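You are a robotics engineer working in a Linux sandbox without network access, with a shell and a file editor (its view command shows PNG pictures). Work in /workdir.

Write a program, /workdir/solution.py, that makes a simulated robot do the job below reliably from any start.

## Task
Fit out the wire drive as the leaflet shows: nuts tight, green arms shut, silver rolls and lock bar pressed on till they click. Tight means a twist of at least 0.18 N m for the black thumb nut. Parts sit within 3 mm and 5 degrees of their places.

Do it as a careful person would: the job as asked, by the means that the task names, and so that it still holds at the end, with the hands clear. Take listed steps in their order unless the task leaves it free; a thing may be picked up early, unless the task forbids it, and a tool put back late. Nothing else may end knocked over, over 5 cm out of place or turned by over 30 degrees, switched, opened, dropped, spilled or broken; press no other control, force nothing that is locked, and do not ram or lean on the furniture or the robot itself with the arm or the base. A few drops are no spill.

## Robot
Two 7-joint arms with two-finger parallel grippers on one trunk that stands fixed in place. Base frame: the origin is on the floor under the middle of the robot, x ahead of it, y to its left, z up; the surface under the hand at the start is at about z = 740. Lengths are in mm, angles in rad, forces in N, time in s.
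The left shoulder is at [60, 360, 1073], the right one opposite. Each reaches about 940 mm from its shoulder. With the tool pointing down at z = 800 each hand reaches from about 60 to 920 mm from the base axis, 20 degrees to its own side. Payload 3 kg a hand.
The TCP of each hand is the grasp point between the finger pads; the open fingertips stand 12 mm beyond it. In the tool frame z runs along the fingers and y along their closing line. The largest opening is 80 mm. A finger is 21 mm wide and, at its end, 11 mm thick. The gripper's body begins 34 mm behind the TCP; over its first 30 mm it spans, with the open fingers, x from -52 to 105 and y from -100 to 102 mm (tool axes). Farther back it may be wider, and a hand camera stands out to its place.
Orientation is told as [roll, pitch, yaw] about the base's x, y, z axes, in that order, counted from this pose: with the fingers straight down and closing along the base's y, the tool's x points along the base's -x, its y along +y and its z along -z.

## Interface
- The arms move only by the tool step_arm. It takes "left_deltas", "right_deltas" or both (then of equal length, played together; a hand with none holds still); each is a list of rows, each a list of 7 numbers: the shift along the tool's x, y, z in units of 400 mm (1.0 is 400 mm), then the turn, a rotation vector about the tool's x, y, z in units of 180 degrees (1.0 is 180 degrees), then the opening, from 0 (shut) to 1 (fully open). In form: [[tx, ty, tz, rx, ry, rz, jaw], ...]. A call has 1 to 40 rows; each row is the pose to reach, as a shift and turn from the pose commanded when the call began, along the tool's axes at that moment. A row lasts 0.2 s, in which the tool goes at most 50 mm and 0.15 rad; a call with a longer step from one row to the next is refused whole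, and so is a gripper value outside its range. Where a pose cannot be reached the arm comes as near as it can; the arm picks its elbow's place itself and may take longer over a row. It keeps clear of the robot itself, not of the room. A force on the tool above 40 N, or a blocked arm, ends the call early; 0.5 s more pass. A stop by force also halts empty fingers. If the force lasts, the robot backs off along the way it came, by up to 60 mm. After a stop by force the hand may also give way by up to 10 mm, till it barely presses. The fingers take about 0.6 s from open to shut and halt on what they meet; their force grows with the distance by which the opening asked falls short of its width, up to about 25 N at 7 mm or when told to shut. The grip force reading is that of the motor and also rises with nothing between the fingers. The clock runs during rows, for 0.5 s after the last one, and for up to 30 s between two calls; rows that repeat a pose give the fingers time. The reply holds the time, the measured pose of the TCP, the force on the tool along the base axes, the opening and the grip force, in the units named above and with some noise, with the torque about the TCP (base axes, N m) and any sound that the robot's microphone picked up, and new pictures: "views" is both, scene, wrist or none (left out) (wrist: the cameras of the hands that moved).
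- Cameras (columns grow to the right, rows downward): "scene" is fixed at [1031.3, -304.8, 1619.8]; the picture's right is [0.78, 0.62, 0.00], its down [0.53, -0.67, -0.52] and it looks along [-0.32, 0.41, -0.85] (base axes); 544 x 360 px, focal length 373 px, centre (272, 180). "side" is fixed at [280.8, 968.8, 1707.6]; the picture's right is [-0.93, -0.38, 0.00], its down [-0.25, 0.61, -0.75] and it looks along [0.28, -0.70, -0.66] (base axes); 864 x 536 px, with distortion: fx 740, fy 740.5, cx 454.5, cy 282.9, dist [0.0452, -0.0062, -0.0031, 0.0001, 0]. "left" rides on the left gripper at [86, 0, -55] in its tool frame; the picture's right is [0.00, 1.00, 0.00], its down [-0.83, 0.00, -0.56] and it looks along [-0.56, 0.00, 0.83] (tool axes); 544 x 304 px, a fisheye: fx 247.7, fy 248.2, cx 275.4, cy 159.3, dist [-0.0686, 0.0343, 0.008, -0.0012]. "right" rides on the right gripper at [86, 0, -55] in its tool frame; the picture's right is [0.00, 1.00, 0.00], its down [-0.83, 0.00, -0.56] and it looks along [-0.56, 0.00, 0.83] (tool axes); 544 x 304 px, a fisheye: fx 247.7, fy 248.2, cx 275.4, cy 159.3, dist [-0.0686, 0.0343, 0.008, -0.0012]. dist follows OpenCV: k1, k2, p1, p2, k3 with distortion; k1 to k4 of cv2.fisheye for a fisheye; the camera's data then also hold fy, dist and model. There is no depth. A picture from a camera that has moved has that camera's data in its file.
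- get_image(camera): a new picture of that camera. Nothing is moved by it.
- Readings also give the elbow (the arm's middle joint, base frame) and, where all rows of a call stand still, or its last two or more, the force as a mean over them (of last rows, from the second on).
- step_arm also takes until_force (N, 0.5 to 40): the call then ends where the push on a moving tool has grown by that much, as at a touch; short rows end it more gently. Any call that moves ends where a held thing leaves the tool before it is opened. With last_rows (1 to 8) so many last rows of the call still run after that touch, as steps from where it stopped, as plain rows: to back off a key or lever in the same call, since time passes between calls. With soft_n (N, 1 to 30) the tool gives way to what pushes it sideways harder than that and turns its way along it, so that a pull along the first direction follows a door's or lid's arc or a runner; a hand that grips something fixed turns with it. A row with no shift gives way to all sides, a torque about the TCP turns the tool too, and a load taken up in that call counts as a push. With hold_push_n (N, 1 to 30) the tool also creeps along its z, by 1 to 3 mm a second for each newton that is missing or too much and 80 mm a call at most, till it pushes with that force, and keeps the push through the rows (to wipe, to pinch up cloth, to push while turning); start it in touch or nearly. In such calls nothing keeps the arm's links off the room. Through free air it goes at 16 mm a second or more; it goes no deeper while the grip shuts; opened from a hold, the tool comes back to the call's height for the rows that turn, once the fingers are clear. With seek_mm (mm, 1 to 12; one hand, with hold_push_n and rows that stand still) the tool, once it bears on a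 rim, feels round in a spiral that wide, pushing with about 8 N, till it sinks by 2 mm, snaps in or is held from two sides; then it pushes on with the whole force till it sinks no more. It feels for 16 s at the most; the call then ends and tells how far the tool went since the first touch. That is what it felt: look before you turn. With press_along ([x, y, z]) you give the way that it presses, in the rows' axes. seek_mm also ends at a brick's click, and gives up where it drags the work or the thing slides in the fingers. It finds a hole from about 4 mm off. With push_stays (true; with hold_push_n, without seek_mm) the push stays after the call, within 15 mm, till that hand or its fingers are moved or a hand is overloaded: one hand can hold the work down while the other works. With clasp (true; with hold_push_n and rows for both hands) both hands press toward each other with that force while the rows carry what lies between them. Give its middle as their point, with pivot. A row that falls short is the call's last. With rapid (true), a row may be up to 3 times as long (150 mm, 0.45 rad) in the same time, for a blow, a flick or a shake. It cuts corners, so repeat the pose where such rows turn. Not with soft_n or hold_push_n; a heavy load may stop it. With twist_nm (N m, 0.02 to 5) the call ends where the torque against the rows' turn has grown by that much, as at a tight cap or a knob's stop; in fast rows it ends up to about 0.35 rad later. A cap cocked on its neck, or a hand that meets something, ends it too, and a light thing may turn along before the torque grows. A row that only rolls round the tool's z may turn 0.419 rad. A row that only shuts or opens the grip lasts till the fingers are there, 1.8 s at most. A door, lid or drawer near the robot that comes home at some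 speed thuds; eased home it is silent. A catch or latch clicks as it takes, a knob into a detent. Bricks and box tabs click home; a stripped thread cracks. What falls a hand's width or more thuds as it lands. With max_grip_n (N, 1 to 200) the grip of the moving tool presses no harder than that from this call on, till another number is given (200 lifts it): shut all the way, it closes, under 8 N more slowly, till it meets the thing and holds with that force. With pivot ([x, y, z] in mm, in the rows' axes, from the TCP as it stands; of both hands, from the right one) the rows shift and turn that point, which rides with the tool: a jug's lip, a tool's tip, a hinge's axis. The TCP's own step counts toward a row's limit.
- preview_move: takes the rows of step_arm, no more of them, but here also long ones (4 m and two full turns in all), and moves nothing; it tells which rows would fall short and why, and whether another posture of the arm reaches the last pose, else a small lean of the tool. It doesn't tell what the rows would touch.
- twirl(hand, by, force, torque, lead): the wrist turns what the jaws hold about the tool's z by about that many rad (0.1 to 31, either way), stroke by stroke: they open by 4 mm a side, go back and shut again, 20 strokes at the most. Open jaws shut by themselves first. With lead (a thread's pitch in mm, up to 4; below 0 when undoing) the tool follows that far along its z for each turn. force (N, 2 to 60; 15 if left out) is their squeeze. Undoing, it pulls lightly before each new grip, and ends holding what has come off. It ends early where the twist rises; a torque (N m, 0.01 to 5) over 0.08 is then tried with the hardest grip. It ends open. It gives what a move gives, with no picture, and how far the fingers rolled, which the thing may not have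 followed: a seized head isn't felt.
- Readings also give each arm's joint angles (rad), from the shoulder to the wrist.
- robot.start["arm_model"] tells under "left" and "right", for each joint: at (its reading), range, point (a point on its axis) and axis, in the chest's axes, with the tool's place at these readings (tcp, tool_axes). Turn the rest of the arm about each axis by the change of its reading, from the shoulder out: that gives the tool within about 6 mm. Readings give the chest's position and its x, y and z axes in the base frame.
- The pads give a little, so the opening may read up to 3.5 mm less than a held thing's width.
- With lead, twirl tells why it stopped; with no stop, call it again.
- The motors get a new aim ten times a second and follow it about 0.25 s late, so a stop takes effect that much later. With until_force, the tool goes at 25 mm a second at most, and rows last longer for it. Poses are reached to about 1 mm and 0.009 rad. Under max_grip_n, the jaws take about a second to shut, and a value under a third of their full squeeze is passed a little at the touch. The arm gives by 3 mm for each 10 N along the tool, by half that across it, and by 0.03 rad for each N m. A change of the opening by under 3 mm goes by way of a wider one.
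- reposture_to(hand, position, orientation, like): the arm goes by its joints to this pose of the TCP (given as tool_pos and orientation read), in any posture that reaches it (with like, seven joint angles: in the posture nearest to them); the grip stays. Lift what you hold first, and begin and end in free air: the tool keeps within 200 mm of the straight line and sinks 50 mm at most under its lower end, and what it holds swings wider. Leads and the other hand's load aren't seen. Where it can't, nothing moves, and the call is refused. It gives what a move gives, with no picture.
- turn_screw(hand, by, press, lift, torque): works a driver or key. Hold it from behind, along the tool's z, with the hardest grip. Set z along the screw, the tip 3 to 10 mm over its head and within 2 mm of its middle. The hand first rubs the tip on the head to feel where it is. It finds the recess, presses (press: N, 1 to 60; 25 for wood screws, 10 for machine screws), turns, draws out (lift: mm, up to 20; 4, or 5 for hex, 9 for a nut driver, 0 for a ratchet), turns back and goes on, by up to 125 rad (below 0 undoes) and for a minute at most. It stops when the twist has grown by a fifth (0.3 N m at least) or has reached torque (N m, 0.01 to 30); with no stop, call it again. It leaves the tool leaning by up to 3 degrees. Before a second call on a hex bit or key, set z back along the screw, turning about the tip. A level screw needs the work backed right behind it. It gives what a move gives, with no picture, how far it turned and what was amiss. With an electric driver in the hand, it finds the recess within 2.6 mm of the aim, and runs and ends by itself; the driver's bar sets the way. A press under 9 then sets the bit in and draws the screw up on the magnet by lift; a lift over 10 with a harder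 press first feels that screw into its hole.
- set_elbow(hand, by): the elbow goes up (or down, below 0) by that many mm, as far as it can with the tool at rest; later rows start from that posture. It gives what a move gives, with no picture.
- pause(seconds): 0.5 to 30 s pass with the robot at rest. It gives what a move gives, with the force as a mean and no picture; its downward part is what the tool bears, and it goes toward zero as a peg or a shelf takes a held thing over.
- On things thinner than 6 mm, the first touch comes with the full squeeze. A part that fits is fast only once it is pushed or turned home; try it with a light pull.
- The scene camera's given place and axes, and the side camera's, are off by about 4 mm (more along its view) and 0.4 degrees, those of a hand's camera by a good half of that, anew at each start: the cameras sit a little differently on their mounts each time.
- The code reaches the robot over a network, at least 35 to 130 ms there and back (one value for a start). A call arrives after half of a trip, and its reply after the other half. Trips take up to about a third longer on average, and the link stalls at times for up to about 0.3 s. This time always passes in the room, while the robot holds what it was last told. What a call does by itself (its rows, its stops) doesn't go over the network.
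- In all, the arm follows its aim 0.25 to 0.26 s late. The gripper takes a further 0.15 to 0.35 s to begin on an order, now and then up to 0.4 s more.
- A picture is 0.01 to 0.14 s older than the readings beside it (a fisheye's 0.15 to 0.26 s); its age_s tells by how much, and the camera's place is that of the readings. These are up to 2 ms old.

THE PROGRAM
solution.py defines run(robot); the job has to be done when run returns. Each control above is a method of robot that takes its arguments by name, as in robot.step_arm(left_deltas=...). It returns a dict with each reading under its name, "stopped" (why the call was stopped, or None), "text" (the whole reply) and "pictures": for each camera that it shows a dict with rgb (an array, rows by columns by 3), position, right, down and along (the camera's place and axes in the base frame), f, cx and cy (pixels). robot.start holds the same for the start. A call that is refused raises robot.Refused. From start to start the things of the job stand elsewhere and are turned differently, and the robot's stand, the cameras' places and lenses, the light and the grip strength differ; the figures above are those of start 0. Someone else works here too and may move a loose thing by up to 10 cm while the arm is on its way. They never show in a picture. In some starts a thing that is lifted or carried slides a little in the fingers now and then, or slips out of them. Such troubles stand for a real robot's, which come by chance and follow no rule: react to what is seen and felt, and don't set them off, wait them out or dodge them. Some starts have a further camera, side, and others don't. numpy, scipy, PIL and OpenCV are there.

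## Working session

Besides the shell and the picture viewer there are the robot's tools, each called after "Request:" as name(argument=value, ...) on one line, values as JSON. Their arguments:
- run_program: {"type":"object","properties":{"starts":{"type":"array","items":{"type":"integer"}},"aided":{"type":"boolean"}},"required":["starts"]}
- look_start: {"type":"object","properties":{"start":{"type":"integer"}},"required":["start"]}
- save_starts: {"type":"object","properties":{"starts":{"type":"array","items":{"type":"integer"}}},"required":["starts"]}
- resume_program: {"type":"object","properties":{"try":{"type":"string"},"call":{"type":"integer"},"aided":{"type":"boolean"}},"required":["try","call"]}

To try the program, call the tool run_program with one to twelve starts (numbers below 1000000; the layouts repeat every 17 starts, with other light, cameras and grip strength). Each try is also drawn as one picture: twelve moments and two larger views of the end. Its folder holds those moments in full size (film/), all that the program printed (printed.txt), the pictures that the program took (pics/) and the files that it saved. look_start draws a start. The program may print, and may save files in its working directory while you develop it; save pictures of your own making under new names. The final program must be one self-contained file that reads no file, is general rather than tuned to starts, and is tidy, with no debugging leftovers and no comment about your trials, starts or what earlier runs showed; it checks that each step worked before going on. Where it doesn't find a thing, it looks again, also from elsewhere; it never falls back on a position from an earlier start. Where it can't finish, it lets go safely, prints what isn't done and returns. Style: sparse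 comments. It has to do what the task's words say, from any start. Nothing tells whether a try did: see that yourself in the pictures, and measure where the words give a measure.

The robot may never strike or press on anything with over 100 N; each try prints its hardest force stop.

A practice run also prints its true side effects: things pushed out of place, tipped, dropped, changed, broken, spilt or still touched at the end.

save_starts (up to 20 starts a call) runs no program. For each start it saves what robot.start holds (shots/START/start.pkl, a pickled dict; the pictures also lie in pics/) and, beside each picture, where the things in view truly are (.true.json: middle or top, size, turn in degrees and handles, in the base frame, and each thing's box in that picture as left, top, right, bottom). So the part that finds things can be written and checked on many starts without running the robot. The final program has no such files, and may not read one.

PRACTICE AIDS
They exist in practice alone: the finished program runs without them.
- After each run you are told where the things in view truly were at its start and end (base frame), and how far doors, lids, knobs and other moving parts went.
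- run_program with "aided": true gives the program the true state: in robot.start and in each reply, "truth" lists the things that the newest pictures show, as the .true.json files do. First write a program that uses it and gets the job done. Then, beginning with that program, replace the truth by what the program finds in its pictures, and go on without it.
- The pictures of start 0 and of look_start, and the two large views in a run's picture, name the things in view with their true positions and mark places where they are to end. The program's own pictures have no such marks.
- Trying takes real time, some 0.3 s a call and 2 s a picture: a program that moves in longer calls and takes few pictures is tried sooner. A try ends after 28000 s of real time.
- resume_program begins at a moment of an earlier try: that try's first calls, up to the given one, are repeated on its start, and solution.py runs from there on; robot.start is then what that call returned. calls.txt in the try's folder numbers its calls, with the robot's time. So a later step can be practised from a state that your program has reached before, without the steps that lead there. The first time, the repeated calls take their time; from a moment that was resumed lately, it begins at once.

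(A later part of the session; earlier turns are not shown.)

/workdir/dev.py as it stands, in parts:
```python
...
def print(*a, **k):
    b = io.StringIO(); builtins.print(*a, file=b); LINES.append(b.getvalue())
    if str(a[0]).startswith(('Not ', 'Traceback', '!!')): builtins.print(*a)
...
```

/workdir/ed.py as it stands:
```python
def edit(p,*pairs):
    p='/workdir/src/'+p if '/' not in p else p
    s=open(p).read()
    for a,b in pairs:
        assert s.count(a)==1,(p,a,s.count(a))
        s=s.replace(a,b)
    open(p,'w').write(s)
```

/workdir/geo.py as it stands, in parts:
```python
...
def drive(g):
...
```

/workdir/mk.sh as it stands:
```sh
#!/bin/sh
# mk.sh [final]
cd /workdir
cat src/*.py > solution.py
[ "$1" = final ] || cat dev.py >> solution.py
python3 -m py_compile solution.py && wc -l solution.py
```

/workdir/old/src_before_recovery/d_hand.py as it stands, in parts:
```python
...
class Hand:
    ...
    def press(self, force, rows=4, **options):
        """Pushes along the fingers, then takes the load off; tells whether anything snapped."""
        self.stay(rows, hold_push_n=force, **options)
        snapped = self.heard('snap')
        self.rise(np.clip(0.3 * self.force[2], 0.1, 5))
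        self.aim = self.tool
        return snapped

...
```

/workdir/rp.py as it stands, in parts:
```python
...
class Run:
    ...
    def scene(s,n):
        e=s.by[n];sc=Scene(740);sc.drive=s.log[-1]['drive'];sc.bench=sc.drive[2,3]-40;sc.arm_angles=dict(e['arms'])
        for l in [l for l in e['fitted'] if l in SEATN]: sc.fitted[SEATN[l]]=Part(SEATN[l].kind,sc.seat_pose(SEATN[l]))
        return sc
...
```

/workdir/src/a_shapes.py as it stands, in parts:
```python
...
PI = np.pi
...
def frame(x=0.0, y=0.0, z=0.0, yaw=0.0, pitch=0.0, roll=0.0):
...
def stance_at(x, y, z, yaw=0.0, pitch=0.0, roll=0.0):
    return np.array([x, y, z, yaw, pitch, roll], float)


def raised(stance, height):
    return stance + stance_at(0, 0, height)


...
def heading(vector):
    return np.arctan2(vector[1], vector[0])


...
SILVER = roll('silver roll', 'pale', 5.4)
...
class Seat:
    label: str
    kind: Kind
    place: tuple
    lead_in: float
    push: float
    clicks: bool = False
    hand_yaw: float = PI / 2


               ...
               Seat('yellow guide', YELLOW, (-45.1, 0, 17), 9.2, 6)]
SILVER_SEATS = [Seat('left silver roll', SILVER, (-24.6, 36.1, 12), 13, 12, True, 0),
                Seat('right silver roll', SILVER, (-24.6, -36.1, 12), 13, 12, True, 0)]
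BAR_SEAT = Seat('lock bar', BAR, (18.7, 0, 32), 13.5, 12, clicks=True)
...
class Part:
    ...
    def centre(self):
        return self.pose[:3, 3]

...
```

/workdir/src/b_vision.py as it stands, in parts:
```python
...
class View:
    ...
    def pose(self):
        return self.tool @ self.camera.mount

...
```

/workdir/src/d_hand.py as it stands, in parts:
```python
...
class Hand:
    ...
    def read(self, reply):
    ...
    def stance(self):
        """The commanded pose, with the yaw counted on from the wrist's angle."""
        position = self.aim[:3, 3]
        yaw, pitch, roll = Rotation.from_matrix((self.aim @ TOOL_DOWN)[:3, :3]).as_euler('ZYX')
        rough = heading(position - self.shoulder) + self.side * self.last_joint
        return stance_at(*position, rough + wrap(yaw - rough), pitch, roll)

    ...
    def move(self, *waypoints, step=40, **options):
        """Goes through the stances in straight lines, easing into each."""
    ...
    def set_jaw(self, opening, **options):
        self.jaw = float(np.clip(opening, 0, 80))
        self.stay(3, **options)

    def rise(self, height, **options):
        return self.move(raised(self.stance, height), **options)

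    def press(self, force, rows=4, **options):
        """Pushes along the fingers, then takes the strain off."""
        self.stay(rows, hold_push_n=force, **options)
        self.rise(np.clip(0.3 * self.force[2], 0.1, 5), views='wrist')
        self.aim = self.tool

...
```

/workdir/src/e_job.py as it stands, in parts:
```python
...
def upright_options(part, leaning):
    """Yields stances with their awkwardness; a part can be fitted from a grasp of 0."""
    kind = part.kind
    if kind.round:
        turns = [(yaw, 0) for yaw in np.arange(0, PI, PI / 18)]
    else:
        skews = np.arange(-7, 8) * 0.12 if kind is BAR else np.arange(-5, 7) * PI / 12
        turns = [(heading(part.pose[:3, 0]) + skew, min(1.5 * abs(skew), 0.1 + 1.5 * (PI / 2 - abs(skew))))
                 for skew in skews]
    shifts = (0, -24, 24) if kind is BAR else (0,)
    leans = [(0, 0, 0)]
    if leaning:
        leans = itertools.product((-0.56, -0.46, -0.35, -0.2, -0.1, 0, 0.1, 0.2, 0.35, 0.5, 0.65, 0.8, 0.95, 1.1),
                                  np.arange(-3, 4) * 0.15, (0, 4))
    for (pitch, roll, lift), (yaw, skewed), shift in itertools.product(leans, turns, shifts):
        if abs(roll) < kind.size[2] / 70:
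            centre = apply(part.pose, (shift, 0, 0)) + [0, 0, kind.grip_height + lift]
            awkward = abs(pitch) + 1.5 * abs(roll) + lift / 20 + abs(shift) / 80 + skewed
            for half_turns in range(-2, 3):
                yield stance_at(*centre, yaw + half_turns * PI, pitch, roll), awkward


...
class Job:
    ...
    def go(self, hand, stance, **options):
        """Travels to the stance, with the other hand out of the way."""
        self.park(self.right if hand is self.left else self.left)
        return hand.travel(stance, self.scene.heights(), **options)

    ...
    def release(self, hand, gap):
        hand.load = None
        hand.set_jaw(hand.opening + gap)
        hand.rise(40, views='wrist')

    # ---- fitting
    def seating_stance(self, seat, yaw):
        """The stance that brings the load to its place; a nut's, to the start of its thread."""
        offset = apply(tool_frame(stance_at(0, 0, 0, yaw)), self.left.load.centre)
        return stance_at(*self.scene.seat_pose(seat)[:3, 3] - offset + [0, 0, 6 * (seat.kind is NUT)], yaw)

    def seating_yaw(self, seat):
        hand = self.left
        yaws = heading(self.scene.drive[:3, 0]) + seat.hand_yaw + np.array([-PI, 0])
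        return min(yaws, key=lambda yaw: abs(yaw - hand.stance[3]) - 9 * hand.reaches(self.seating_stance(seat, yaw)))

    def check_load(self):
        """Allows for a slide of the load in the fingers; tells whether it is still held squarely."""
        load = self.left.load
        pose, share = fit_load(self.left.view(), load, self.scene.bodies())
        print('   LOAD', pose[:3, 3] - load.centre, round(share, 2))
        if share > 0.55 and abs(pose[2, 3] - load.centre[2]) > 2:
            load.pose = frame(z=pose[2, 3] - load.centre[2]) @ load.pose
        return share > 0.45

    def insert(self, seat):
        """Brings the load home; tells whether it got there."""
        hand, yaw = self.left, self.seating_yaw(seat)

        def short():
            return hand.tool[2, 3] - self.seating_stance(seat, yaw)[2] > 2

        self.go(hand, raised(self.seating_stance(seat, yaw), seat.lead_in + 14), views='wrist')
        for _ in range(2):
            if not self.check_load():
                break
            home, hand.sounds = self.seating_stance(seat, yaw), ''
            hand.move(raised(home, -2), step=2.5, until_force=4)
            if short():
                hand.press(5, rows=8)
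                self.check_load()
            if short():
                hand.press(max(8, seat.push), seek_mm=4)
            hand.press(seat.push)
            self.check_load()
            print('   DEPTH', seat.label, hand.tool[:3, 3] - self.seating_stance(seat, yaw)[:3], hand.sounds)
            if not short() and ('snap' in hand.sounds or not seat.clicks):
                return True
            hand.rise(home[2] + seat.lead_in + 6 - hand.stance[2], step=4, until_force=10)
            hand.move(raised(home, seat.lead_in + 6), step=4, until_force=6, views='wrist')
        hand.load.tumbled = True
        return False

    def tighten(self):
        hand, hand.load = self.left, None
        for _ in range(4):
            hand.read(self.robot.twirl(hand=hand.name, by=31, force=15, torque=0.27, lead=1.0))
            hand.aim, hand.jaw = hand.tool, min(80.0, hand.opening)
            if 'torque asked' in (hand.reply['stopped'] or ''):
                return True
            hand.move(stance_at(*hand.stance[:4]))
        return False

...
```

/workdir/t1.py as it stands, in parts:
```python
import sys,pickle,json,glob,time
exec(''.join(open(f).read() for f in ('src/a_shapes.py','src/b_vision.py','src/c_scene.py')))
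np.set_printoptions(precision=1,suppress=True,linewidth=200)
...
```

View /workdir/v/a.png

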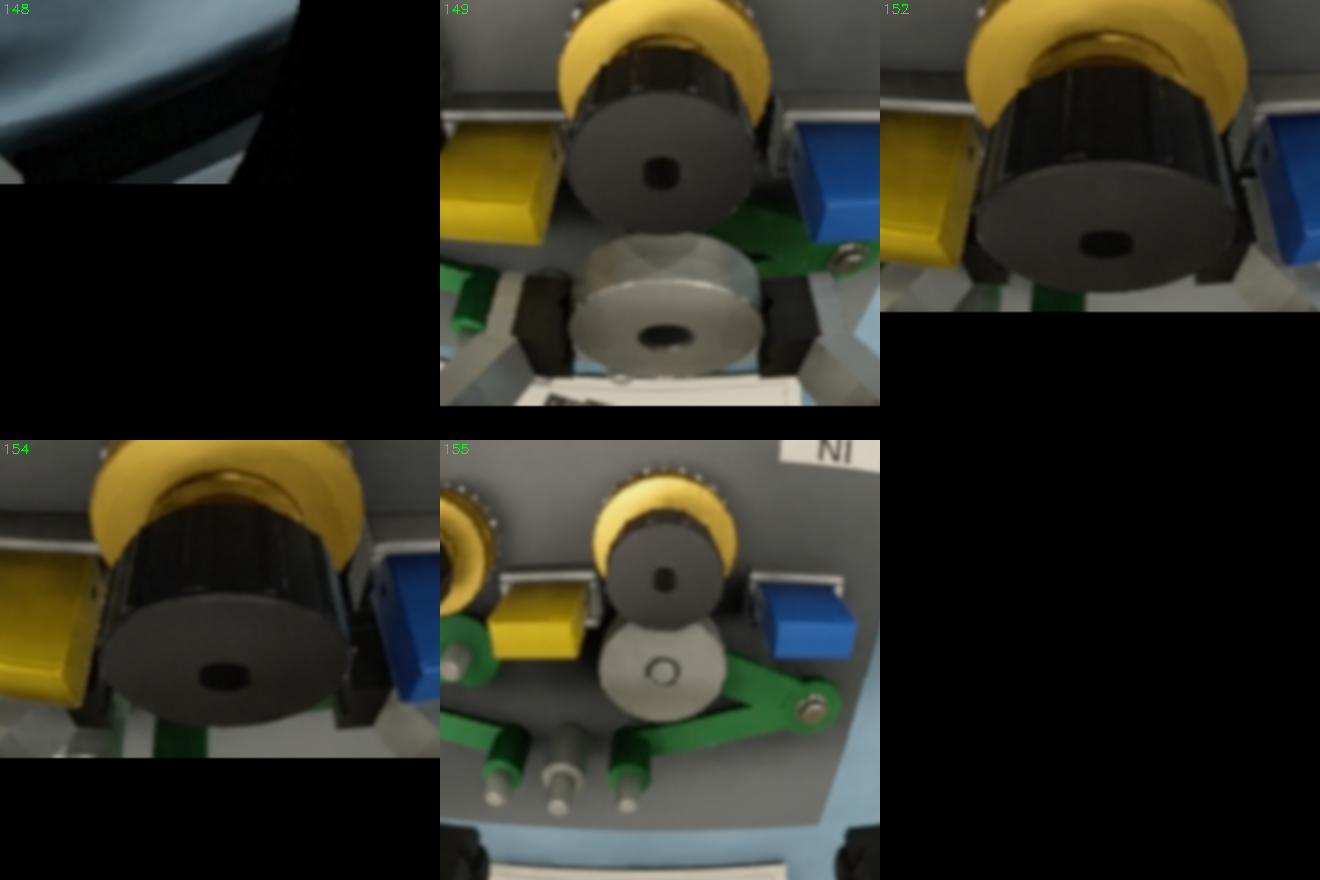

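```bash
cd /workdir && python3 - <<'E'
from ed import edit
edit('d_hand.py',("        self.rise(np.clip(0.3 * self.force[2], 0.1, 5), views='wrist')","        self.rise(np.clip(0.3 * self.force[2], 0.1, 5))"))
edit('a_shapes.py',("    hand_yaw: float = PI / 2\n","    hand_yaws: tuple = (-PI / 2, PI / 2)\n"),
("13, 12, True, 0),\n","13, 12, True, (0,)),\n"),("13, 12, True, 0)]","13, 12, True, (0,))]"))
edit('e_job.py',
('''            for half_turns in range(-2, 3):
                yield stance_at(*centre, yaw + half_turns * PI, pitch, roll), awkward
''','''            for hand_yaw in yaw + PI * np.arange(-2, 3):
                yield stance_at(*centre + frame(yaw=hand_yaw)[:3, 0] * ahead, hand_yaw, pitch, roll), awkward
'''),
('''    leans = [(0, 0, 0)]
''','''    # A silver roll is held off centre, which keeps the fingers clear of the guides' holders.
    ahead = 3 if kind is SILVER else 0
    leans = [(0, 0, 0)]
'''),
("yaws = heading(self.scene.drive[:3, 0]) + seat.hand_yaw + np.array([-PI, 0])","yaws = heading(self.scene.drive[:3, 0]) + np.array(seat.hand_yaws)"),
('''        hand.set_jaw(hand.opening + gap)
        hand.rise(40, views='wrist')
''','''        hand.set_jaw(hand.opening + gap)
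        hand.rise(40, step=4, views='wrist')
'''),
("share > 0.55 and abs(pose[2, 3] - load.centre[2]) > 2:","share > 0.55 and abs(pose[2, 3] - load.centre[2]) > 2.5:"),
)
s=open('src/e_job.py').read()
a=s.index('    def insert(');b=s.index('    def tighten(')
s=s[:a]+'''    def insert(self, seat):
        """Brings the load home; tells whether it got there."""
        hand, yaw = self.left, self.seating_yaw(seat)

        def short():
            return hand.tool[2, 3] > home[2] + 3

        hover = raised(self.seating_stance(seat, yaw), seat.lead_in + 14)
        self.go(hand, hover, views='wrist')
        for _ in range(2):
            if not self.check_load():
                break
            home, hand.sounds = self.seating_stance(seat, yaw), ''
            hand.move(raised(home, -2), step=2.5, until_force=4)
            if short():
                hand.press(5, rows=8)
            if short():
                hand.press(max(8, seat.push), seek_mm=4)
            hand.press(seat.push)
            print('   DEPTH', seat.label, hand.tool[:3, 3] - home[:3], hand.sounds)
            if 'snap' in hand.sounds if seat.clicks else not short():
                return True
            hand.rise(hover[2] - hand.stance[2], step=4, until_force=10)
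            hand.move(hover, step=4, until_force=10, views='wrist')
        hand.load.tumbled = True
        return False

'''+s[b:]
open('src/e_job.py','w').write(s)
E
./mk.sh
```

```text
1676 solution.py
```

Request:
run_program(starts=[35,36,38,39,41,42,43,46,47,48,49,50], aided=true)

```text
start 35: the program ran to its end; ended at 821 s after 182 calls; force stops 0; side effects: none; picture: runs/026_start35/film.png
truly, at the start (base frame, mm): gold drive roll middle [704.0, 237.0, 746.0], turned -71.0 degrees; gold drive roll middle [761.0, 390.0, 746.0], turned -109.0 degrees; blue wire guide middle [821.0, 396.0, 757.0], turned -90.0 degrees; yellow wire guide middle [769.0, 263.0, 757.0], turned -75.0 degrees; white wire guide middle [825.0, 296.0, 757.0], turned -88.0 degrees; black thumb nut middle [841.0, 194.0, 752.0], turned -119.0 degrees; silver pressure roll middle [606.0, -136.0, 746.0], turned -96.0 degrees; black thumb nut middle [770.0, 326.0, 752.0], turned -105.0 degrees; silver pressure roll middle [726.0, -290.0, 746.0], turned -95.0 degrees; red lock bar middle [820.0, -126.0, 748.0], turned -56.0 degrees; right pressure arm middle [789.0, -12.0, 787.0], turned to 45.0 degrees (shut 0.0, open 45.0); left pressure arm middle [789.0, 112.0, 787.0], turned to 45.0 degrees (shut 0.0, open 45.0)
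truly, at the end (base frame, mm): gold drive roll middle [694.0, 86.0, 792.0], turned -101.0 degrees; gold drive roll middle [695.0, 15.0, 792.0], turned -149.0 degrees; blue wire guide middle [715.0, 128.0, 797.0], turned -90.0 degrees; yellow wire guide middle [715.0, 50.0, 797.0], turned -90.0 degrees; white wire guide middle [715.0, -28.0, 797.0], turned -90.0 degrees; black thumb nut middle [695.0, 14.0, 810.0], turned -161.0 degrees; silver pressure roll middle [736.0, 86.0, 792.0], turned -35.0 degrees; black thumb nut middle [695.0, 86.0, 810.0], turned -159.0 degrees; silver pressure roll middle [736.0, 14.0, 792.0], turned -46.0 degrees; red lock bar middle [779.0, 50.0, 812.0], turned -90.0 degrees
truly, parts that move: right pressure arm turns from 0 (shut) to 45 (open) degrees: 45 at the start, -0 to 45 on the way, 0.1 at the end; left pressure arm turns from 0 (shut) to 45 (open) degrees: 45 at the start, -0 to 45 on the way, 0.2 at the end
!! SLID 40 black thumb nut off(tool) [-0.7  0.2  8.3] tilt 0
cpu 69 wall 647 pics 69

start 36: the program ran to its end; ended at 818 s after 184 calls; force stops 0; side effects: none; picture: runs/026_start36/film.png
truly, at the start (base frame, mm): gold drive roll middle [628.0, 269.0, 746.0], turned -79.0 degrees; gold drive roll middle [600.0, 343.0, 746.0], turned -99.0 degrees; blue wire guide middle [839.0, 357.0, 757.0], turned -126.0 degrees; yellow wire guide middle [911.0, 292.0, 757.0], turned -117.0 degrees; white wire guide middle [824.0, 265.0, 757.0], turned -106.0 degrees; black thumb nut middle [743.0, 222.0, 752.0], turned -107.0 degrees; silver pressure roll middle [616.0, -114.0, 746.0], turned -81.0 degrees; black thumb nut middle [760.0, 322.0, 752.0], turned -61.0 degrees; silver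 pressure roll middle [599.0, -247.0, 746.0], turned -126.0 degrees; red lock bar middle [681.0, -217.0, 748.0], turned -100.0 degrees; right pressure arm middle [789.0, -12.0, 787.0], turned to 45.0 degrees (shut 0.0, open 45.0)
truly, at the end (base frame, mm): gold drive roll middle [695.0, 86.0, 792.0], turned -118.0 degrees; gold drive roll middle [695.0, 14.0, 792.0], turned -139.0 degrees; blue wire guide middle [715.0, 128.0, 797.0], turned -90.0 degrees; yellow wire guide middle [715.0, 50.0, 797.0], turned -90.0 degrees; white wire guide middle [715.0, -28.0, 797.0], turned -90.0 degrees; black thumb nut middle [695.0, 86.0, 810.0], turned -165.0 degrees; silver pressure roll middle [736.0, 86.0, 792.0], turned -1.0 degrees; black thumb nut middle [694.0, 14.0, 810.0], turned -118.0 degrees; silver pressure roll middle [736.0, 14.0, 792.0], turned -75.0 degrees; red lock bar middle [779.0, 50.0, 812.0], turned -90.0 degrees
truly, parts that move: right pressure arm turns from 0 (shut) to 45 (open) degrees: 45 at the start, -0 to 45 on the way, 0.5 at the end; left pressure arm turns from 0 (shut) to 45 (open) degrees: 45 at the start, -0 to 45 on the way, 0.5 at the end
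cpu 65 wall 645 pics 66

start 38: the program ran to its end; ended at 916 s after 211 calls; force stops 0; side effects: none; picture: runs/026_start38/film.png
truly, at the start (base frame, mm): gold drive roll middle [616.0, 126.0, 746.0], turned -84.0 degrees; gold drive roll middle [649.0, 345.0, 746.0], turned -68.0 degrees; blue wire guide middle [738.0, 427.0, 757.0], turned -66.0 degrees; yellow wire guide middle [785.0, 269.0, 757.0], turned -66.0 degrees; white wire guide middle [845.0, 225.0, 757.0], turned -101.0 degrees; black thumb nut middle [671.0, 236.0, 752.0], turned -74.0 degrees; silver pressure roll middle [615.0, -148.0, 746.0], turned -81.0 degrees; black thumb nut middle [729.0, 332.0, 752.0], turned -117.0 degrees; silver pressure roll middle [698.0, -265.0, 746.0], turned -103.0 degrees; red lock bar middle [797.0, -130.0, 748.0], turned -123.0 degrees; right pressure arm middle [789.0, -12.0, 787.0], turned to 45.0 degrees (shut 0.0, open 45.0); left pressure arm middle [789.0, 112.0, 787.0], turned to 45.0 degrees (shut 0.0, open 45.0)
truly, at the end (base frame, mm): gold drive roll middle [695.0, 14.0, 792.0], turned -164.0 degrees; gold drive roll middle [695.0, 86.0, 792.0], turned -100.0 degrees; blue wire guide middle [715.0, 128.0, 797.0], turned -90.0 degrees; yellow wire guide middle [715.0, 50.0, 797.0], turned -90.0 degrees; white wire guide middle [715.0, -28.0, 797.0], turned -90.0 degrees; black thumb nut middle [695.0, 14.0, 810.0], turned -131.0 degrees; silver pressure roll middle [736.0, 86.0, 792.0], turned -31.0 degrees; black thumb nut middle [695.0, 86.0, 810.0], turned 176.0 degrees; silver pressure roll middle [736.0, 14.0, 792.0], turned -53.0 degrees; red lock bar middle [779.0, 50.0, 812.0], turned -90.0 degrees
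truly, parts that move: right pressure arm turns from 0 (shut) to 45 (open) degrees: 45 at the start, -0 to 45 on the way, 0.4 at the end; left pressure arm turns from 0 (shut) to 45 (open) degrees: 45 at the start, -0 to 45 on the way, 0.3 at the end
!! EX 26 gold 687 386 746 t0 s0.91 e1 t0
!! SLID 105 yellow wire guide off(tool) [0.6 0.4 3.2] tilt 1
!! SLID 114 yellow wire guide off(tool) [ 0.5 -0.3  3.3] tilt 1
!! SLID 123 yellow wire guide off(tool) [ 1.  -0.4  3.9] tilt 0
!! EX 133 yellow 593 45 757 t0 s0.76 e0 t0
!! SLID 161 silver pressure roll off(tool) [-0.5  0.2  4.4] tilt 0
cpu 87 wall 726 pics 78

start 39: the program ran to its end; ended at 885 s after 160 calls; force stops 0; side effects: none; picture: runs/026_start39/film.png
truly, at the start (base frame, mm): gold drive roll middle [685.0, 271.0, 746.0], turned -79.0 degrees; gold drive roll middle [643.0, 338.0, 746.0], turned -64.0 degrees; blue wire guide middle [800.0, 310.0, 757.0], turned -121.0 degrees; yellow wire guide middle [837.0, 324.0, 757.0], turned -86.0 degrees; white wire guide middle [848.0, 261.0, 757.0], turned -114.0 degrees; black thumb nut middle [782.0, 223.0, 752.0], turned -80.0 degrees; silver pressure roll middle [722.0, -154.0, 746.0], turned -73.0 degrees; black thumb nut middle [864.0, 200.0, 752.0], turned -92.0 degrees; silver pressure roll middle [622.0, -231.0, 746.0], turned -77.0 degrees; red lock bar middle [834.0, -212.0, 748.0], turned -77.0 degrees; right pressure arm middle [789.0, -12.0, 787.0], turned to 45.0 degrees (shut 0.0, open 45.0); left pressure arm middle [789.0, 112.0, 787.0], turned to 45.0 degrees (shut 0.0, open 45.0)
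truly, at the end (base frame, mm): gold drive roll middle [695.0, 86.0, 792.0], turned -119.0 degrees; gold drive roll middle [695.0, 14.0, 792.0], turned -104.0 degrees; blue wire guide middle [800.0, 310.0, 757.0], turned -121.0 degrees; yellow wire guide middle [837.0, 324.0, 757.0], turned -86.0 degrees; white wire guide middle [848.0, 261.0, 757.0], turned -114.0 degrees; black thumb nut middle [694.0, 86.0, 810.0], turned -139.0 degrees; silver pressure roll middle [722.0, -154.0, 746.0], turned -73.0 degrees; black thumb nut middle [841.0, 184.0, 754.0], turned -149.0 degrees; silver pressure roll middle [622.0, -231.0, 746.0], turned -77.0 degrees; red lock bar middle [834.0, -212.0, 748.0], turned -77.0 degrees; left pressure arm middle [789.0, 112.0, 787.0], turned to 45.0 degrees (shut 0.0, open 45.0); right pressure arm middle [789.0, -12.0, 787.0], turned to 45.0 degrees (shut 0.0, open 45.0)
truly, parts that move: right pressure arm turns from 0 (shut) to 45 (open) degrees: 45 at the start, 45 to 45 on the way, 45 at the end; left pressure arm turns from 0 (shut) to 45 (open) degrees: 45 at the start, 45 to 45 on the way, 45 at the end
!! EVENT 56 fit>fit>fetch>set_down>go>travel>move [815. 209. 785.] stopped in row 19 (left hand): the held thing left the tool; the comma [('black thumb nut', [694.0, 86.0, 810.0], -139.0, 0), ('black thumb nut', [841.0, 184.0, 754.0], -149.0, 90)]
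!! EX 65 thumb 840 184 752 t90 s0.77 e1 t90
!! EX 96 thumb 761 143 769 t4 s0.27 ?
!! EX 102 thumb 827 -11 773 t91 s0.16 ?
!! EX 108 thumb 826 98 769 t86 s0.28 ?
!! EX 117 thumb 763 -48 751 t0 s0.17 ?
!! EX 127 thumb 685 0 695 t34 s0.25 ?
!! EX 134 thumb 744 136 731 t49 s0.01 ?
!! EX 145 thumb 706 -51 773 t39 s0.15 ?
!! EX 153 thumb 763 -55 772 t58 s0.28 ?
Not finished: no thumb nut was found within reach
cpu 225 wall 857 pics 105

start 41: the program ran to its end; ended at 793 s after 177 calls; force stops 0; side effects: none; picture: runs/026_start41/film.png
truly, at the start (base frame, mm): gold drive roll middle [678.0, 222.0, 746.0], turned -71.0 degrees; gold drive roll middle [589.0, 282.0, 746.0], turned -71.0 degrees; blue wire guide middle [719.0, 400.0, 757.0], turned -76.0 degrees; yellow wire guide middle [822.0, 298.0, 757.0], turned -117.0 degrees; white wire guide middle [747.0, 248.0, 757.0], turned -83.0 degrees; black thumb nut middle [799.0, 230.0, 752.0], turned -90.0 degrees; silver pressure roll middle [597.0, -152.0, 746.0], turned -60.0 degrees; black thumb nut middle [792.0, 364.0, 752.0], turned -122.0 degrees; silver pressure roll middle [687.0, -237.0, 746.0], turned -85.0 degrees; red lock bar middle [907.0, -193.0, 748.0], turned -118.0 degrees; right pressure arm middle [789.0, -12.0, 787.0], turned to 45.0 degrees (shut 0.0, open 45.0); left pressure arm middle [789.0, 112.0, 787.0], turned to 45.0 degrees (shut 0.0, open 45.0)
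truly, at the end (base frame, mm): gold drive roll middle [695.0, 14.0, 792.0], turned -101.0 degrees; gold drive roll middle [695.0, 86.0, 792.0], turned -111.0 degrees; blue wire guide middle [715.0, 128.0, 797.0], turned -90.0 degrees; yellow wire guide middle [715.0, 50.0, 797.0], turned -90.0 degrees; white wire guide middle [715.0, -28.0, 797.0], turned -90.0 degrees; black thumb nut middle [694.0, 14.0, 810.0], turned -140.0 degrees; silver pressure roll middle [735.0, 86.0, 792.0], turned -10.0 degrees; black thumb nut middle [694.0, 86.0, 810.0], turned -175.0 degrees; silver pressure roll middle [736.0, 14.0, 792.0], turned -35.0 degrees; red lock bar middle [779.0, 50.0, 812.0], turned 90.0 degrees
truly, parts that move: right pressure arm turns from 0 (shut) to 45 (open) degrees: 45 at the start, -0 to 45 on the way, 0.7 at the end; left pressure arm turns from 0 (shut) to 45 (open) degrees: 45 at the start, -0 to 45 on the way, -0 at the end
cpu 63 wall 618 pics 65

start 42: the program ran to its end; ended at 812 s after 175 calls; force stops 0; side effects: none; picture: runs/026_start42/film.png
truly, at the start (base frame, mm): gold drive roll middle [659.0, 261.0, 746.0], turned -65.0 degrees; gold drive roll middle [680.0, 333.0, 746.0], turned -96.0 degrees; blue wire guide middle [853.0, 382.0, 757.0], turned -101.0 degrees; yellow wire guide middle [790.0, 369.0, 757.0], turned -123.0 degrees; white wire guide middle [830.0, 233.0, 757.0], turned -93.0 degrees; black thumb nut middle [764.0, 222.0, 752.0], turned -102.0 degrees; silver pressure roll middle [589.0, -116.0, 746.0], turned -100.0 degrees; black thumb nut middle [744.0, 294.0, 752.0], turned -78.0 degrees; silver pressure roll middle [671.0, -192.0, 746.0], turned -129.0 degrees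; red lock bar middle [814.0, -181.0, 748.0], turned -90.0 degrees; right pressure arm middle [789.0, -12.0, 787.0], turned to 45.0 degrees (shut 0.0, open 45.0); left pressure arm middle [789.0, 112.0, 787.0], turned to 45.0 degrees (shut 0.0, open 45.0)
truly, at the end (base frame, mm): gold drive roll middle [694.0, 86.0, 792.0], turned -105.0 degrees; gold drive roll middle [695.0, 14.0, 792.0], turned -136.0 degrees; blue wire guide middle [715.0, 128.0, 797.0], turned -90.0 degrees; yellow wire guide middle [715.0, 50.0, 797.0], turned -90.0 degrees; white wire guide middle [715.0, -28.0, 797.0], turned -90.0 degrees; black thumb nut middle [694.0, 14.0, 810.0], turned -154.0 degrees; silver pressure roll middle [736.0, 86.0, 792.0], turned -79.0 degrees; black thumb nut middle [694.0, 86.0, 810.0], turned -132.0 degrees; silver pressure roll middle [736.0, 14.0, 792.0], turned -69.0 degrees; red lock bar middle [779.0, 50.0, 812.0], turned -90.0 degrees
truly, parts that move: right pressure arm turns from 0 (shut) to 45 (open) degrees: 45 at the start, -0 to 45 on the way, 0.2 at the end; left pressure arm turns from 0 (shut) to 45 (open) degrees: 45 at the start, -0 to 45 on the way, 0.2 at the end
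cpu 66 wall 635 pics 66

start 43: the program ran to its end; ended at 1033 s after 265 calls; force stops 0; side effects: none; picture: runs/026_start43/film.png
truly, at the start (base frame, mm): gold drive roll middle [617.0, 179.0, 746.0], turned -91.0 degrees; gold drive roll middle [703.0, 376.0, 746.0], turned -78.0 degrees; blue wire guide middle [794.0, 360.0, 757.0], turned -90.0 degrees; yellow wire guide middle [784.0, 241.0, 757.0], turned -100.0 degrees; white wire guide middle [861.0, 286.0, 757.0], turned -85.0 degrees; black thumb nut middle [817.0, 185.0, 752.0], turned -72.0 degrees; silver pressure roll middle [688.0, -129.0, 746.0], turned -80.0 degrees; black thumb nut middle [674.0, 295.0, 752.0], turned -115.0 degrees; silver pressure roll middle [633.0, -246.0, 746.0], turned -111.0 degrees; red lock bar middle [883.0, -206.0, 748.0], turned -56.0 degrees; right pressure arm middle [789.0, -12.0, 787.0], turned to 45.0 degrees (shut 0.0, open 45.0); left pressure arm middle [789.0, 112.0, 787.0], turned to 45.0 degrees (shut 0.0, open 45.0)
truly, at the end (base frame, mm): gold drive roll middle [695.0, 86.0, 792.0], turned -131.0 degrees; gold drive roll middle [695.0, 14.0, 792.0], turned -118.0 degrees; blue wire guide middle [715.0, 128.0, 797.0], turned -90.0 degrees; yellow wire guide middle [715.0, 50.0, 797.0], turned -90.0 degrees; white wire guide middle [715.0, -28.0, 797.0], turned -90.0 degrees; black thumb nut middle [694.0, 14.0, 810.0], turned -86.0 degrees; silver pressure roll middle [736.0, 86.0, 792.0], turned -140.0 degrees; black thumb nut middle [694.0, 86.0, 810.0], turned -175.0 degrees; silver pressure roll middle [735.0, 14.0, 792.0], turned -60.0 degrees; red lock bar middle [779.0, 50.0, 812.0], turned -90.0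 degrees
truly, parts that move: right pressure arm turns from 0 (shut) to 45 (open) degrees: 45 at the start, -0 to 45 on the way, -0 at the end; left pressure arm turns from 0 (shut) to 45 (open) degrees: 45 at the start, -0 to 45 on the way, 0.3 at the end
!! SLID 103 white wire guide off(tool) [-0.1 -0.5  6.4] tilt 1
!! SLID 112 white wire guide off(tool) [-0.5 -0.1  6.1] tilt 1
!! EX 122 white 609 -29 757 t0 s0.65 e1 t0
!! SLID 137 white wire guide off(tool) [-0.4  0.4  6.8] tilt 0
!! SLID 146 white wire guide off(tool) [-0.6 -0.4  6.1] tilt 0
!! EX 156 white 609 -30 757 t0 s0.68 e1 t0
!! SLID 171 white wire guide off(tool) [-0.3  0.5  6.8] tilt 0
!! SLID 190 yellow wire guide off(tool) [-0.7  0.   7.2] tilt 1
cpu 89 wall 799 pics 88

start 46: the program ran to its end; ended at 777 s after 172 calls; force stops 0; side effects: none; picture: runs/026_start46/film.png
truly, at the start (base frame, mm): gold drive roll middle [638.0, 239.0, 746.0], turned -122.0 degrees; gold drive roll middle [612.0, 307.0, 746.0], turned -83.0 degrees; blue wire guide middle [820.0, 389.0, 757.0], turned -98.0 degrees; yellow wire guide middle [767.0, 315.0, 757.0], turned -80.0 degrees; white wire guide middle [801.0, 267.0, 757.0], turned -117.0 degrees; black thumb nut middle [739.0, 271.0, 752.0], turned -85.0 degrees; silver pressure roll middle [615.0, -164.0, 746.0], turned -75.0 degrees; black thumb nut middle [714.0, 356.0, 752.0], turned -78.0 degrees; silver pressure roll middle [716.0, -233.0, 746.0], turned -115.0 degrees; red lock bar middle [832.0, -196.0, 748.0], turned -88.0 degrees; right pressure arm middle [789.0, -12.0, 787.0], turned to 45.0 degrees (shut 0.0, open 45.0); left pressure arm middle [789.0, 112.0, 787.0], turned to 45.0 degrees (shut 0.0,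 open 45.0)
truly, at the end (base frame, mm): gold drive roll middle [694.0, 86.0, 792.0], turned -162.0 degrees; gold drive roll middle [695.0, 14.0, 792.0], turned -123.0 degrees; blue wire guide middle [715.0, 128.0, 797.0], turned -90.0 degrees; yellow wire guide middle [715.0, 50.0, 797.0], turned -90.0 degrees; white wire guide middle [715.0, -28.0, 797.0], turned -90.0 degrees; black thumb nut middle [694.0, 14.0, 810.0], turned -122.0 degrees; silver pressure roll middle [736.0, 86.0, 792.0], turned -24.0 degrees; black thumb nut middle [694.0, 86.0, 810.0], turned -133.0 degrees; silver pressure roll middle [736.0, 14.0, 792.0], turned -65.0 degrees; red lock bar middle [779.0, 50.0, 812.0], turned -90.0 degrees
truly, parts that move: right pressure arm turns from 0 (shut) to 45 (open) degrees: 45 at the start, -0 to 45 on the way, 0.1 at the end; left pressure arm turns from 0 (shut) to 45 (open) degrees: 45 at the start, -0 to 45 on the way, 0.6 at the end
cpu 67 wall 633 pics 63

start 47: the program ran to its end; ended at 916 s after 205 calls; force stops 0; side effects: none; picture: runs/026_start47/film.png
truly, at the start (base frame, mm): gold drive roll middle [634.0, 219.0, 746.0], turned -76.0 degrees; gold drive roll middle [583.0, 350.0, 746.0], turned -95.0 degrees; blue wire guide middle [775.0, 308.0, 757.0], turned -124.0 degrees; yellow wire guide middle [939.0, 241.0, 757.0], turned -98.0 degrees; white wire guide middle [806.0, 202.0, 757.0], turned -76.0 degrees; black thumb nut middle [753.0, 255.0, 752.0], turned -75.0 degrees; silver pressure roll middle [639.0, -141.0, 746.0], turned -104.0 degrees; black thumb nut middle [812.0, 377.0, 752.0], turned -80.0 degrees; silver pressure roll middle [601.0, -245.0, 746.0], turned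 -115.0 degrees; red lock bar middle [782.0, -169.0, 748.0], turned -123.0 degrees; right pressure arm middle [789.0, -12.0, 787.0], turned to 45.0 degrees (shut 0.0, open 45.0); left pressure arm middle [789.0, 112.0, 787.0], turned to 45.0 degrees (shut 0.0, open 45.0)
truly, at the end (base frame, mm): gold drive roll middle [695.0, 86.0, 792.0], turned -116.0 degrees; gold drive roll middle [694.0, 14.0, 792.0], turned -135.0 degrees; blue wire guide middle [715.0, 128.0, 797.0], turned -90.0 degrees; yellow wire guide middle [715.0, 50.0, 797.0], turned -90.0 degrees; white wire guide middle [715.0, -28.0, 797.0], turned -90.0 degrees; black thumb nut middle [694.0, 86.0, 810.0], turned -134.0 degrees; silver pressure roll middle [736.0, 86.0, 792.0], turned -44.0 degrees; black thumb nut middle [694.0, 14.0, 810.0], turned -142.0 degrees; silver pressure roll middle [736.0, 14.0, 792.0], turned -66.0 degrees; red lock bar middle [779.0, 50.0, 812.0], turned -90.0 degrees
truly, parts that move: right pressure arm turns from 0 (shut) to 45 (open) degrees: 45 at the start, -0 to 45 on the way, 0 at the end; left pressure arm turns from 0 (shut) to 45 (open) degrees: 45 at the start, -0 to 45 on the way, 0 at the end
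!! SLID 79 blue wire guide off(tool) [0.7 0.4 2.5] tilt 0
!! SLID 88 blue wire guide off(tool) [0.8 0.4 2.5] tilt 0
!! EX 98 blue 595 135 756 t0 s0.77 e1 t0
cpu 81 wall 721 pics 76

start 48: the program ran to its end; ended at 1269 s after 175 calls; force stops 0; side effects: none; picture: runs/026_start48/film.png
truly, at the start (base frame, mm): gold drive roll middle [649.0, 187.0, 746.0], turned -111.0 degrees; gold drive roll middle [705.0, 348.0, 746.0], turned -67.0 degrees; blue wire guide middle [827.0, 383.0, 757.0], turned -90.0 degrees; yellow wire guide middle [847.0, 204.0, 757.0], turned -62.0 degrees; white wire guide middle [828.0, 263.0, 757.0], turned -51.0 degrees; black thumb nut middle [760.0, 267.0, 752.0], turned -99.0 degrees; silver pressure roll middle [608.0, -69.0, 746.0], turned -103.0 degrees; black thumb nut middle [683.0, 260.0, 752.0], turned -92.0 degrees; silver pressure roll middle [727.0, -188.0, 746.0], turned -85.0 degrees; red lock bar middle [793.0, -132.0, 748.0], turned -106.0 degrees; right pressure arm middle [789.0, -12.0, 787.0], turned to 45.0 degrees (shut 0.0, open 45.0); left pressure arm middle [789.0, 112.0, 787.0], turned to 45.0 degrees (shut 0.0, open 45.0)
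truly, at the end (base frame, mm): gold drive roll middle [695.0, 14.0, 792.0], turned -151.0 degrees; gold drive roll middle [695.0, 86.0, 792.0], turned -107.0 degrees; blue wire guide middle [715.0, 128.0, 797.0], turned -90.0 degrees; yellow wire guide middle [847.0, 204.0, 757.0], turned -62.0 degrees; white wire guide middle [752.0, 91.0, 797.0], turned -66.0 degrees; black thumb nut middle [694.0, 14.0, 810.0], turned -166.0 degrees; silver pressure roll middle [608.0, -69.0, 746.0], turned -103.0 degrees; black thumb nut middle [694.0, 86.0, 810.0], turned -147.0 degrees; silver pressure roll middle [727.0, -188.0, 746.0], turned -85.0 degrees; red lock bar middle [793.0, -132.0, 748.0], turned -106.0 degrees; right pressure arm middle [789.0, -12.0, 787.0], turned to 45.0 degrees (shut 0.0, open 45.0); left pressure arm middle [789.0, 112.0, 787.0], turned to 45.0 degrees (shut 0.0, open 45.0); leaflet middle [982.0, 159.0, 873.0], turned -88.0 degrees
truly, parts that move: right pressure arm turns from 0 (shut) to 45 (open) degrees: 45 at the start, 45 to 45 on the way, 45 at the end; left pressure arm turns from 0 (shut) to 45 (open) degrees: 45 at the start, 45 to 45 on the way, 45 at the end
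!! EVENT 65 fit>fit>insert>go>travel>move [752. 233. 852.] stopped in row 8 (left hand): the held thing left the tool; the comman [('black thumb nut', [760.0, 266.0, 752.0], -108.0, 0), ('black thumb nut', [694.0, 86.0, 810.0], -147.0, 0)]
!! EX 74 thumb 693 89 793 t90 s0.26 e17 t0
!! EX 80 thumb 759 266 751 t0 s0.85 e1 t0
!! EX 86 thumb 759 266 751 t0 s0.83 e1 t0
!! EVENT 134 fit>fit>insert>go>travel>move [716. -22. 844.] stopped in row 16 (left hand): the held thing left the tool; the comma [('white wire guide', [752.0, 91.0, 797.0], -66.0, 0)]
!! EX 143 white 664 138 768 t90 s0.64 ?
!! EX 173 white 665 -37 768 t90 s0.50 ?
Not finished: no white guide was found within reach
cpu 589 wall 1315 pics 90

start 49: the program ran to its end; ended at 999 s after 234 calls; force stops 1, the hardest at 40 N; side effects: none; picture: runs/026_start49/film.png
truly, at the start (base frame, mm): gold drive roll middle [677.0, 241.0, 746.0], turned -120.0 degrees; gold drive roll middle [689.0, 310.0, 746.0], turned -66.0 degrees; blue wire guide middle [860.0, 417.0, 757.0], turned -118.0 degrees; yellow wire guide middle [814.0, 284.0, 757.0], turned -109.0 degrees; white wire guide middle [774.0, 267.0, 757.0], turned -83.0 degrees; black thumb nut middle [736.0, 234.0, 752.0], turned -87.0 degrees; silver pressure roll middle [668.0, -131.0, 746.0], turned -103.0 degrees; black thumb nut middle [770.0, 318.0, 752.0], turned -101.0 degrees; silver pressure roll middle [693.0, -275.0, 746.0], turned -71.0 degrees; red lock bar middle [767.0, -148.0, 748.0], turned -102.0 degrees; right pressure arm middle [789.0, -12.0, 787.0], turned to 45.0 degrees (shut 0.0, open 45.0); left pressure arm middle [789.0, 112.0, 787.0], turned to 45.0 degrees (shut 0.0, open 45.0)
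truly, at the end (base frame, mm): gold drive roll middle [695.0, 14.0, 792.0], turned -163.0 degrees; gold drive roll middle [695.0, 86.0, 792.0], turned -106.0 degrees; blue wire guide middle [715.0, 128.0, 797.0], turned -90.0 degrees; yellow wire guide middle [715.0, 50.0, 797.0], turned -90.0 degrees; white wire guide middle [715.0, -28.0, 797.0], turned 90.0 degrees; black thumb nut middle [694.0, 14.0, 810.0], turned -101.0 degrees; silver pressure roll middle [736.0, 86.0, 792.0], turned -33.0 degrees; black thumb nut middle [694.0, 86.0, 810.0], turned -156.0 degrees; silver pressure roll middle [736.0, 14.0, 792.0], turned -41.0 degrees; red lock bar middle [779.0, 50.0, 812.0], turned -90.0 degrees
truly, parts that move: right pressure arm turns from 0 (shut) to 45 (open) degrees: 45 at the start, -0 to 45 on the way, 0.2 at the end; left pressure arm turns from 0 (shut) to 45 (open) degrees: 45 at the start, -0 to 45 on the way, 0.2 at the end
!! EVENT 30 fit>fit>insert>go>travel>move [682. 168. 837.] stopped in row 9 (left hand): the held thing left the tool; the comman [('gold drive roll', [667.0, 236.0, 746.0], -123.0, 0), ('gold drive roll', [695.0, 86.0, 792.0], -106.0, 0)]
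!! EX 39 gold 666 235 746 t0 s0.92 e1 t0
!! EX 45 gold 666 235 746 t0 s0.89 e0 t0
!! EX 124 white 774 266 757 t0 s0.69 e0 t0
!! EX 195 silver 608 -166 746 t0 s0.74 e1 t0
cpu 104 wall 808 pics 89

start 50: the program ran to its end; ended at 782 s after 170 calls; force stops 0; side effects: none; picture: runs/026_start50/film.png
truly, at the start (base frame, mm): gold drive roll middle [622.0, 239.0, 746.0], turned -56.0 degrees; gold drive roll middle [695.0, 325.0, 746.0], turned -74.0 degrees; blue wire guide middle [750.0, 371.0, 757.0], turned -90.0 degrees; yellow wire guide middle [944.0, 286.0, 757.0], turned -59.0 degrees; white wire guide middle [781.0, 228.0, 757.0], turned -109.0 degrees; black thumb nut middle [735.0, 250.0, 752.0], turned -96.0 degrees; silver pressure roll middle [662.0, -154.0, 746.0], turned -97.0 degrees; black thumb nut middle [794.0, 351.0, 752.0], turned -118.0 degrees; silver pressure roll middle [598.0, -155.0, 746.0], turned -68.0 degrees; red lock bar middle [831.0, -168.0, 748.0], turned -71.0 degrees; right pressure arm middle [789.0, -12.0, 787.0], turned to 45.0 degrees (shut 0.0, open 45.0); left pressure arm middle [789.0, 112.0, 787.0], turned to 45.0 degrees (shut 0.0, open 45.0)
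truly, at the end (base frame, mm): gold drive roll middle [694.0, 14.0, 792.0], turned -97.0 degrees; gold drive roll middle [694.0, 86.0, 792.0], turned -114.0 degrees; blue wire guide middle [715.0, 128.0, 797.0], turned -90.0 degrees; yellow wire guide middle [715.0, 50.0, 797.0], turned -90.0 degrees; white wire guide middle [715.0, -28.0, 797.0], turned -90.0 degrees; black thumb nut middle [694.0, 86.0, 810.0], turned -154.0 degrees; silver pressure roll middle [736.0, 86.0, 792.0], turned -47.0 degrees; black thumb nut middle [695.0, 14.0, 810.0], turned -175.0 degrees; silver pressure roll middle [736.0, 14.0, 792.0], turned -18.0 degrees; red lock bar middle [779.0, 50.0, 812.0], turned -89.0 degrees
truly, parts that move: right pressure arm turns from 0 (shut) to 45 (open) degrees: 45 at the start, -0 to 45 on the way, 0.5 at the end; left pressure arm turns from 0 (shut) to 45 (open) degrees: 45 at the start, -0 to 45 on the way, 0.2 at the end
cpu 66 wall 598 pics 63
```

```bash
cd /workdir && for s in 38 43 47; do echo "== $s"; grep -E "SLID|LOAD|DEPTH|SITS" runs/026_start$s/log.txt | grep -B1 -A3 "SLID" | grep -v "^--" | cut -c1-90; done; grep -B4 -A3 "40 N" runs/026_start49/log.txt | cut -c1-220
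```

```text
== 38
   SITS [-0.1 -1.5 -0.4] 0.94
!! SLID 105 yellow wire guide off(tool) [0.6 0.4 3.2] tilt 1
   LOAD [-0.  -0.   2.4] 1.0
   DEPTH yellow guide [-1.2 -0.8  3.7] 
!! SLID 114 yellow wire guide off(tool) [ 0.5 -0.3  3.3] tilt 1
   LOAD [-0.1  0.1  2.5] 0.98
   DEPTH yellow guide [-0.7 -0.8  3.4] 
!! SLID 123 yellow wire guide off(tool) [ 1.  -0.4  3.9] tilt 0
   LOAD [-0.  -0.3 -1.5] 0.95
   DEPTH yellow guide [ 0.2 -0.5 -0.3] 
   SITS [-0.1 -0.6  0.4] 0.72
!! SLID 161 silver pressure roll off(tool) [-0.5  0.2  4.4] tilt 0
   LOAD [ 0.1 -0.1  2.7] 0.86
   DEPTH left silver roll [ 0.1 -0.6  1. ] heard: snap
   SITS [-0.7 -0.3  1.5] 0.92
== 43
   DEPTH white guide [0.1 0.4 6.4] 
!! SLID 103 white wire guide off(tool) [-0.1 -0.5  6.4] tilt 1
   LOAD [-0.1 -0.1 -2.3] 0.97
   DEPTH white guide [-0.5 -0.1  6.5] 
!! SLID 112 white wire guide off(tool) [-0.5 -0.1  6.1] tilt 1
   LOAD [-0.1 -0.4 -6. ] 0.93
   DEPTH white guide [-0.4  0.7  5.9] 
!! SLID 137 white wire guide off(tool) [-0.4  0.4  6.8] tilt 0
   LOAD [-0.  -0.1 -2.1] 0.85
   DEPTH white guide [-0.3  0.5  5.8] 
!! SLID 146 white wire guide off(tool) [-0.6 -0.4  6.1] tilt 0
   LOAD [-0.1 -0.4 -7. ] 0.97
   DEPTH white guide [-0.3  0.5  6.9] 
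!! SLID 171 white wire guide off(tool) [-0.3  0.5  6.8] tilt 0
   LOAD [-0.  -0.1  5.1] 0.88
   DEPTH white guide [ 0.5 -0.   1.7] 
   SITS [-0.2 -1.1 -1.2] 0.88
   DEPTH yellow guide [-0.7  0.3  6.8] 
!! SLID 190 yellow wire guide off(tool) [-0.7  0.   7.2] tilt 1
   LOAD [0.1 0.1 4.7] 0.98
   DEPTH yellow guide [-0.   0.4  2. ] 
   SITS [ 0.1 -0.8 -0.6] 0.7
== 47
   DEPTH blue guide [-0.7 -0.7  3.4] 
!! SLID 79 blue wire guide off(tool) [0.7 0.4 2.5] tilt 0
   LOAD [0.2 0.2 2.5] 1.0
   DEPTH blue guide [ 0.1 -0.7  3.3] 
!! SLID 88 blue wire guide off(tool) [0.8 0.4 2.5] tilt 0
   LOAD [-0.2  0.1 -1.3] 1.0
   DEPTH blue guide [ 0.  -0.1  0.1] 
   SITS [ 0.1 -0.4 -0.5] 0.88
#157 779 l fit>fit>shut_arms>push_arm>go>travel>move  p[799.6, 9.2, 826.7] o[0.0, -0.099, -0.372] j0.3 F[0.6, -0.8, 0.1]  
#158 781 l fit>fit>shut_arms>push_arm>move {'until_force': 6} p[798.7, 8.1, 802.1] o[0.0, -0.097, -0.372] j0.3 F[-0.2, 0.4, -0.1]  
#159 786 l fit>fit>shut_arms>push_arm {'until_force': 6} p[749.0, 20.9, 803.0] o[-0.002, -0.002, 0.452] j0.3 F[3.8, 0.6, -0.5]  
#160 787 l fit>fit>shut_arms>push_arm>move  p[749.6, 19.8, 802.8] o[-0.002, 0.002, 0.414] j0.3 F[1.0, -0.2, 0.3]  
#161 788 l fit>fit>shut_arms>push_arm>rise>move  p[749.4, 20.1, 806.2] o[0.0, 0.0, 0.414] j4.3 F[-0.2, 0.5, -0.7] stopped in row 2 (left hand): the force on the tool passed its limit at 40 N (the readings are from after 
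#162 793 l fit>fit>shut_arms>look_from>go>travel>move {'views': 'wrist'} p[750.0, 50.2, 890.3] o[-0.002, 0.005, -1.568] j79.5 F[0.3, -0.2, -0.6]  
   DRIVE [760.19, 50.13, 780.11] 0.0003 {1: 0.0, -1: -0.1} share 0.86 mount [82.32, 0.5, -53.4]
#163 798 l fit>fit>fetch>confirm>look_from>go>travel>move {'views': 'wrist'} p[669.3, -132.7, 819.8] o[-0.006, 0.002, -1.223] j55.4 F[0.2, -0.1, 0.0]  
```

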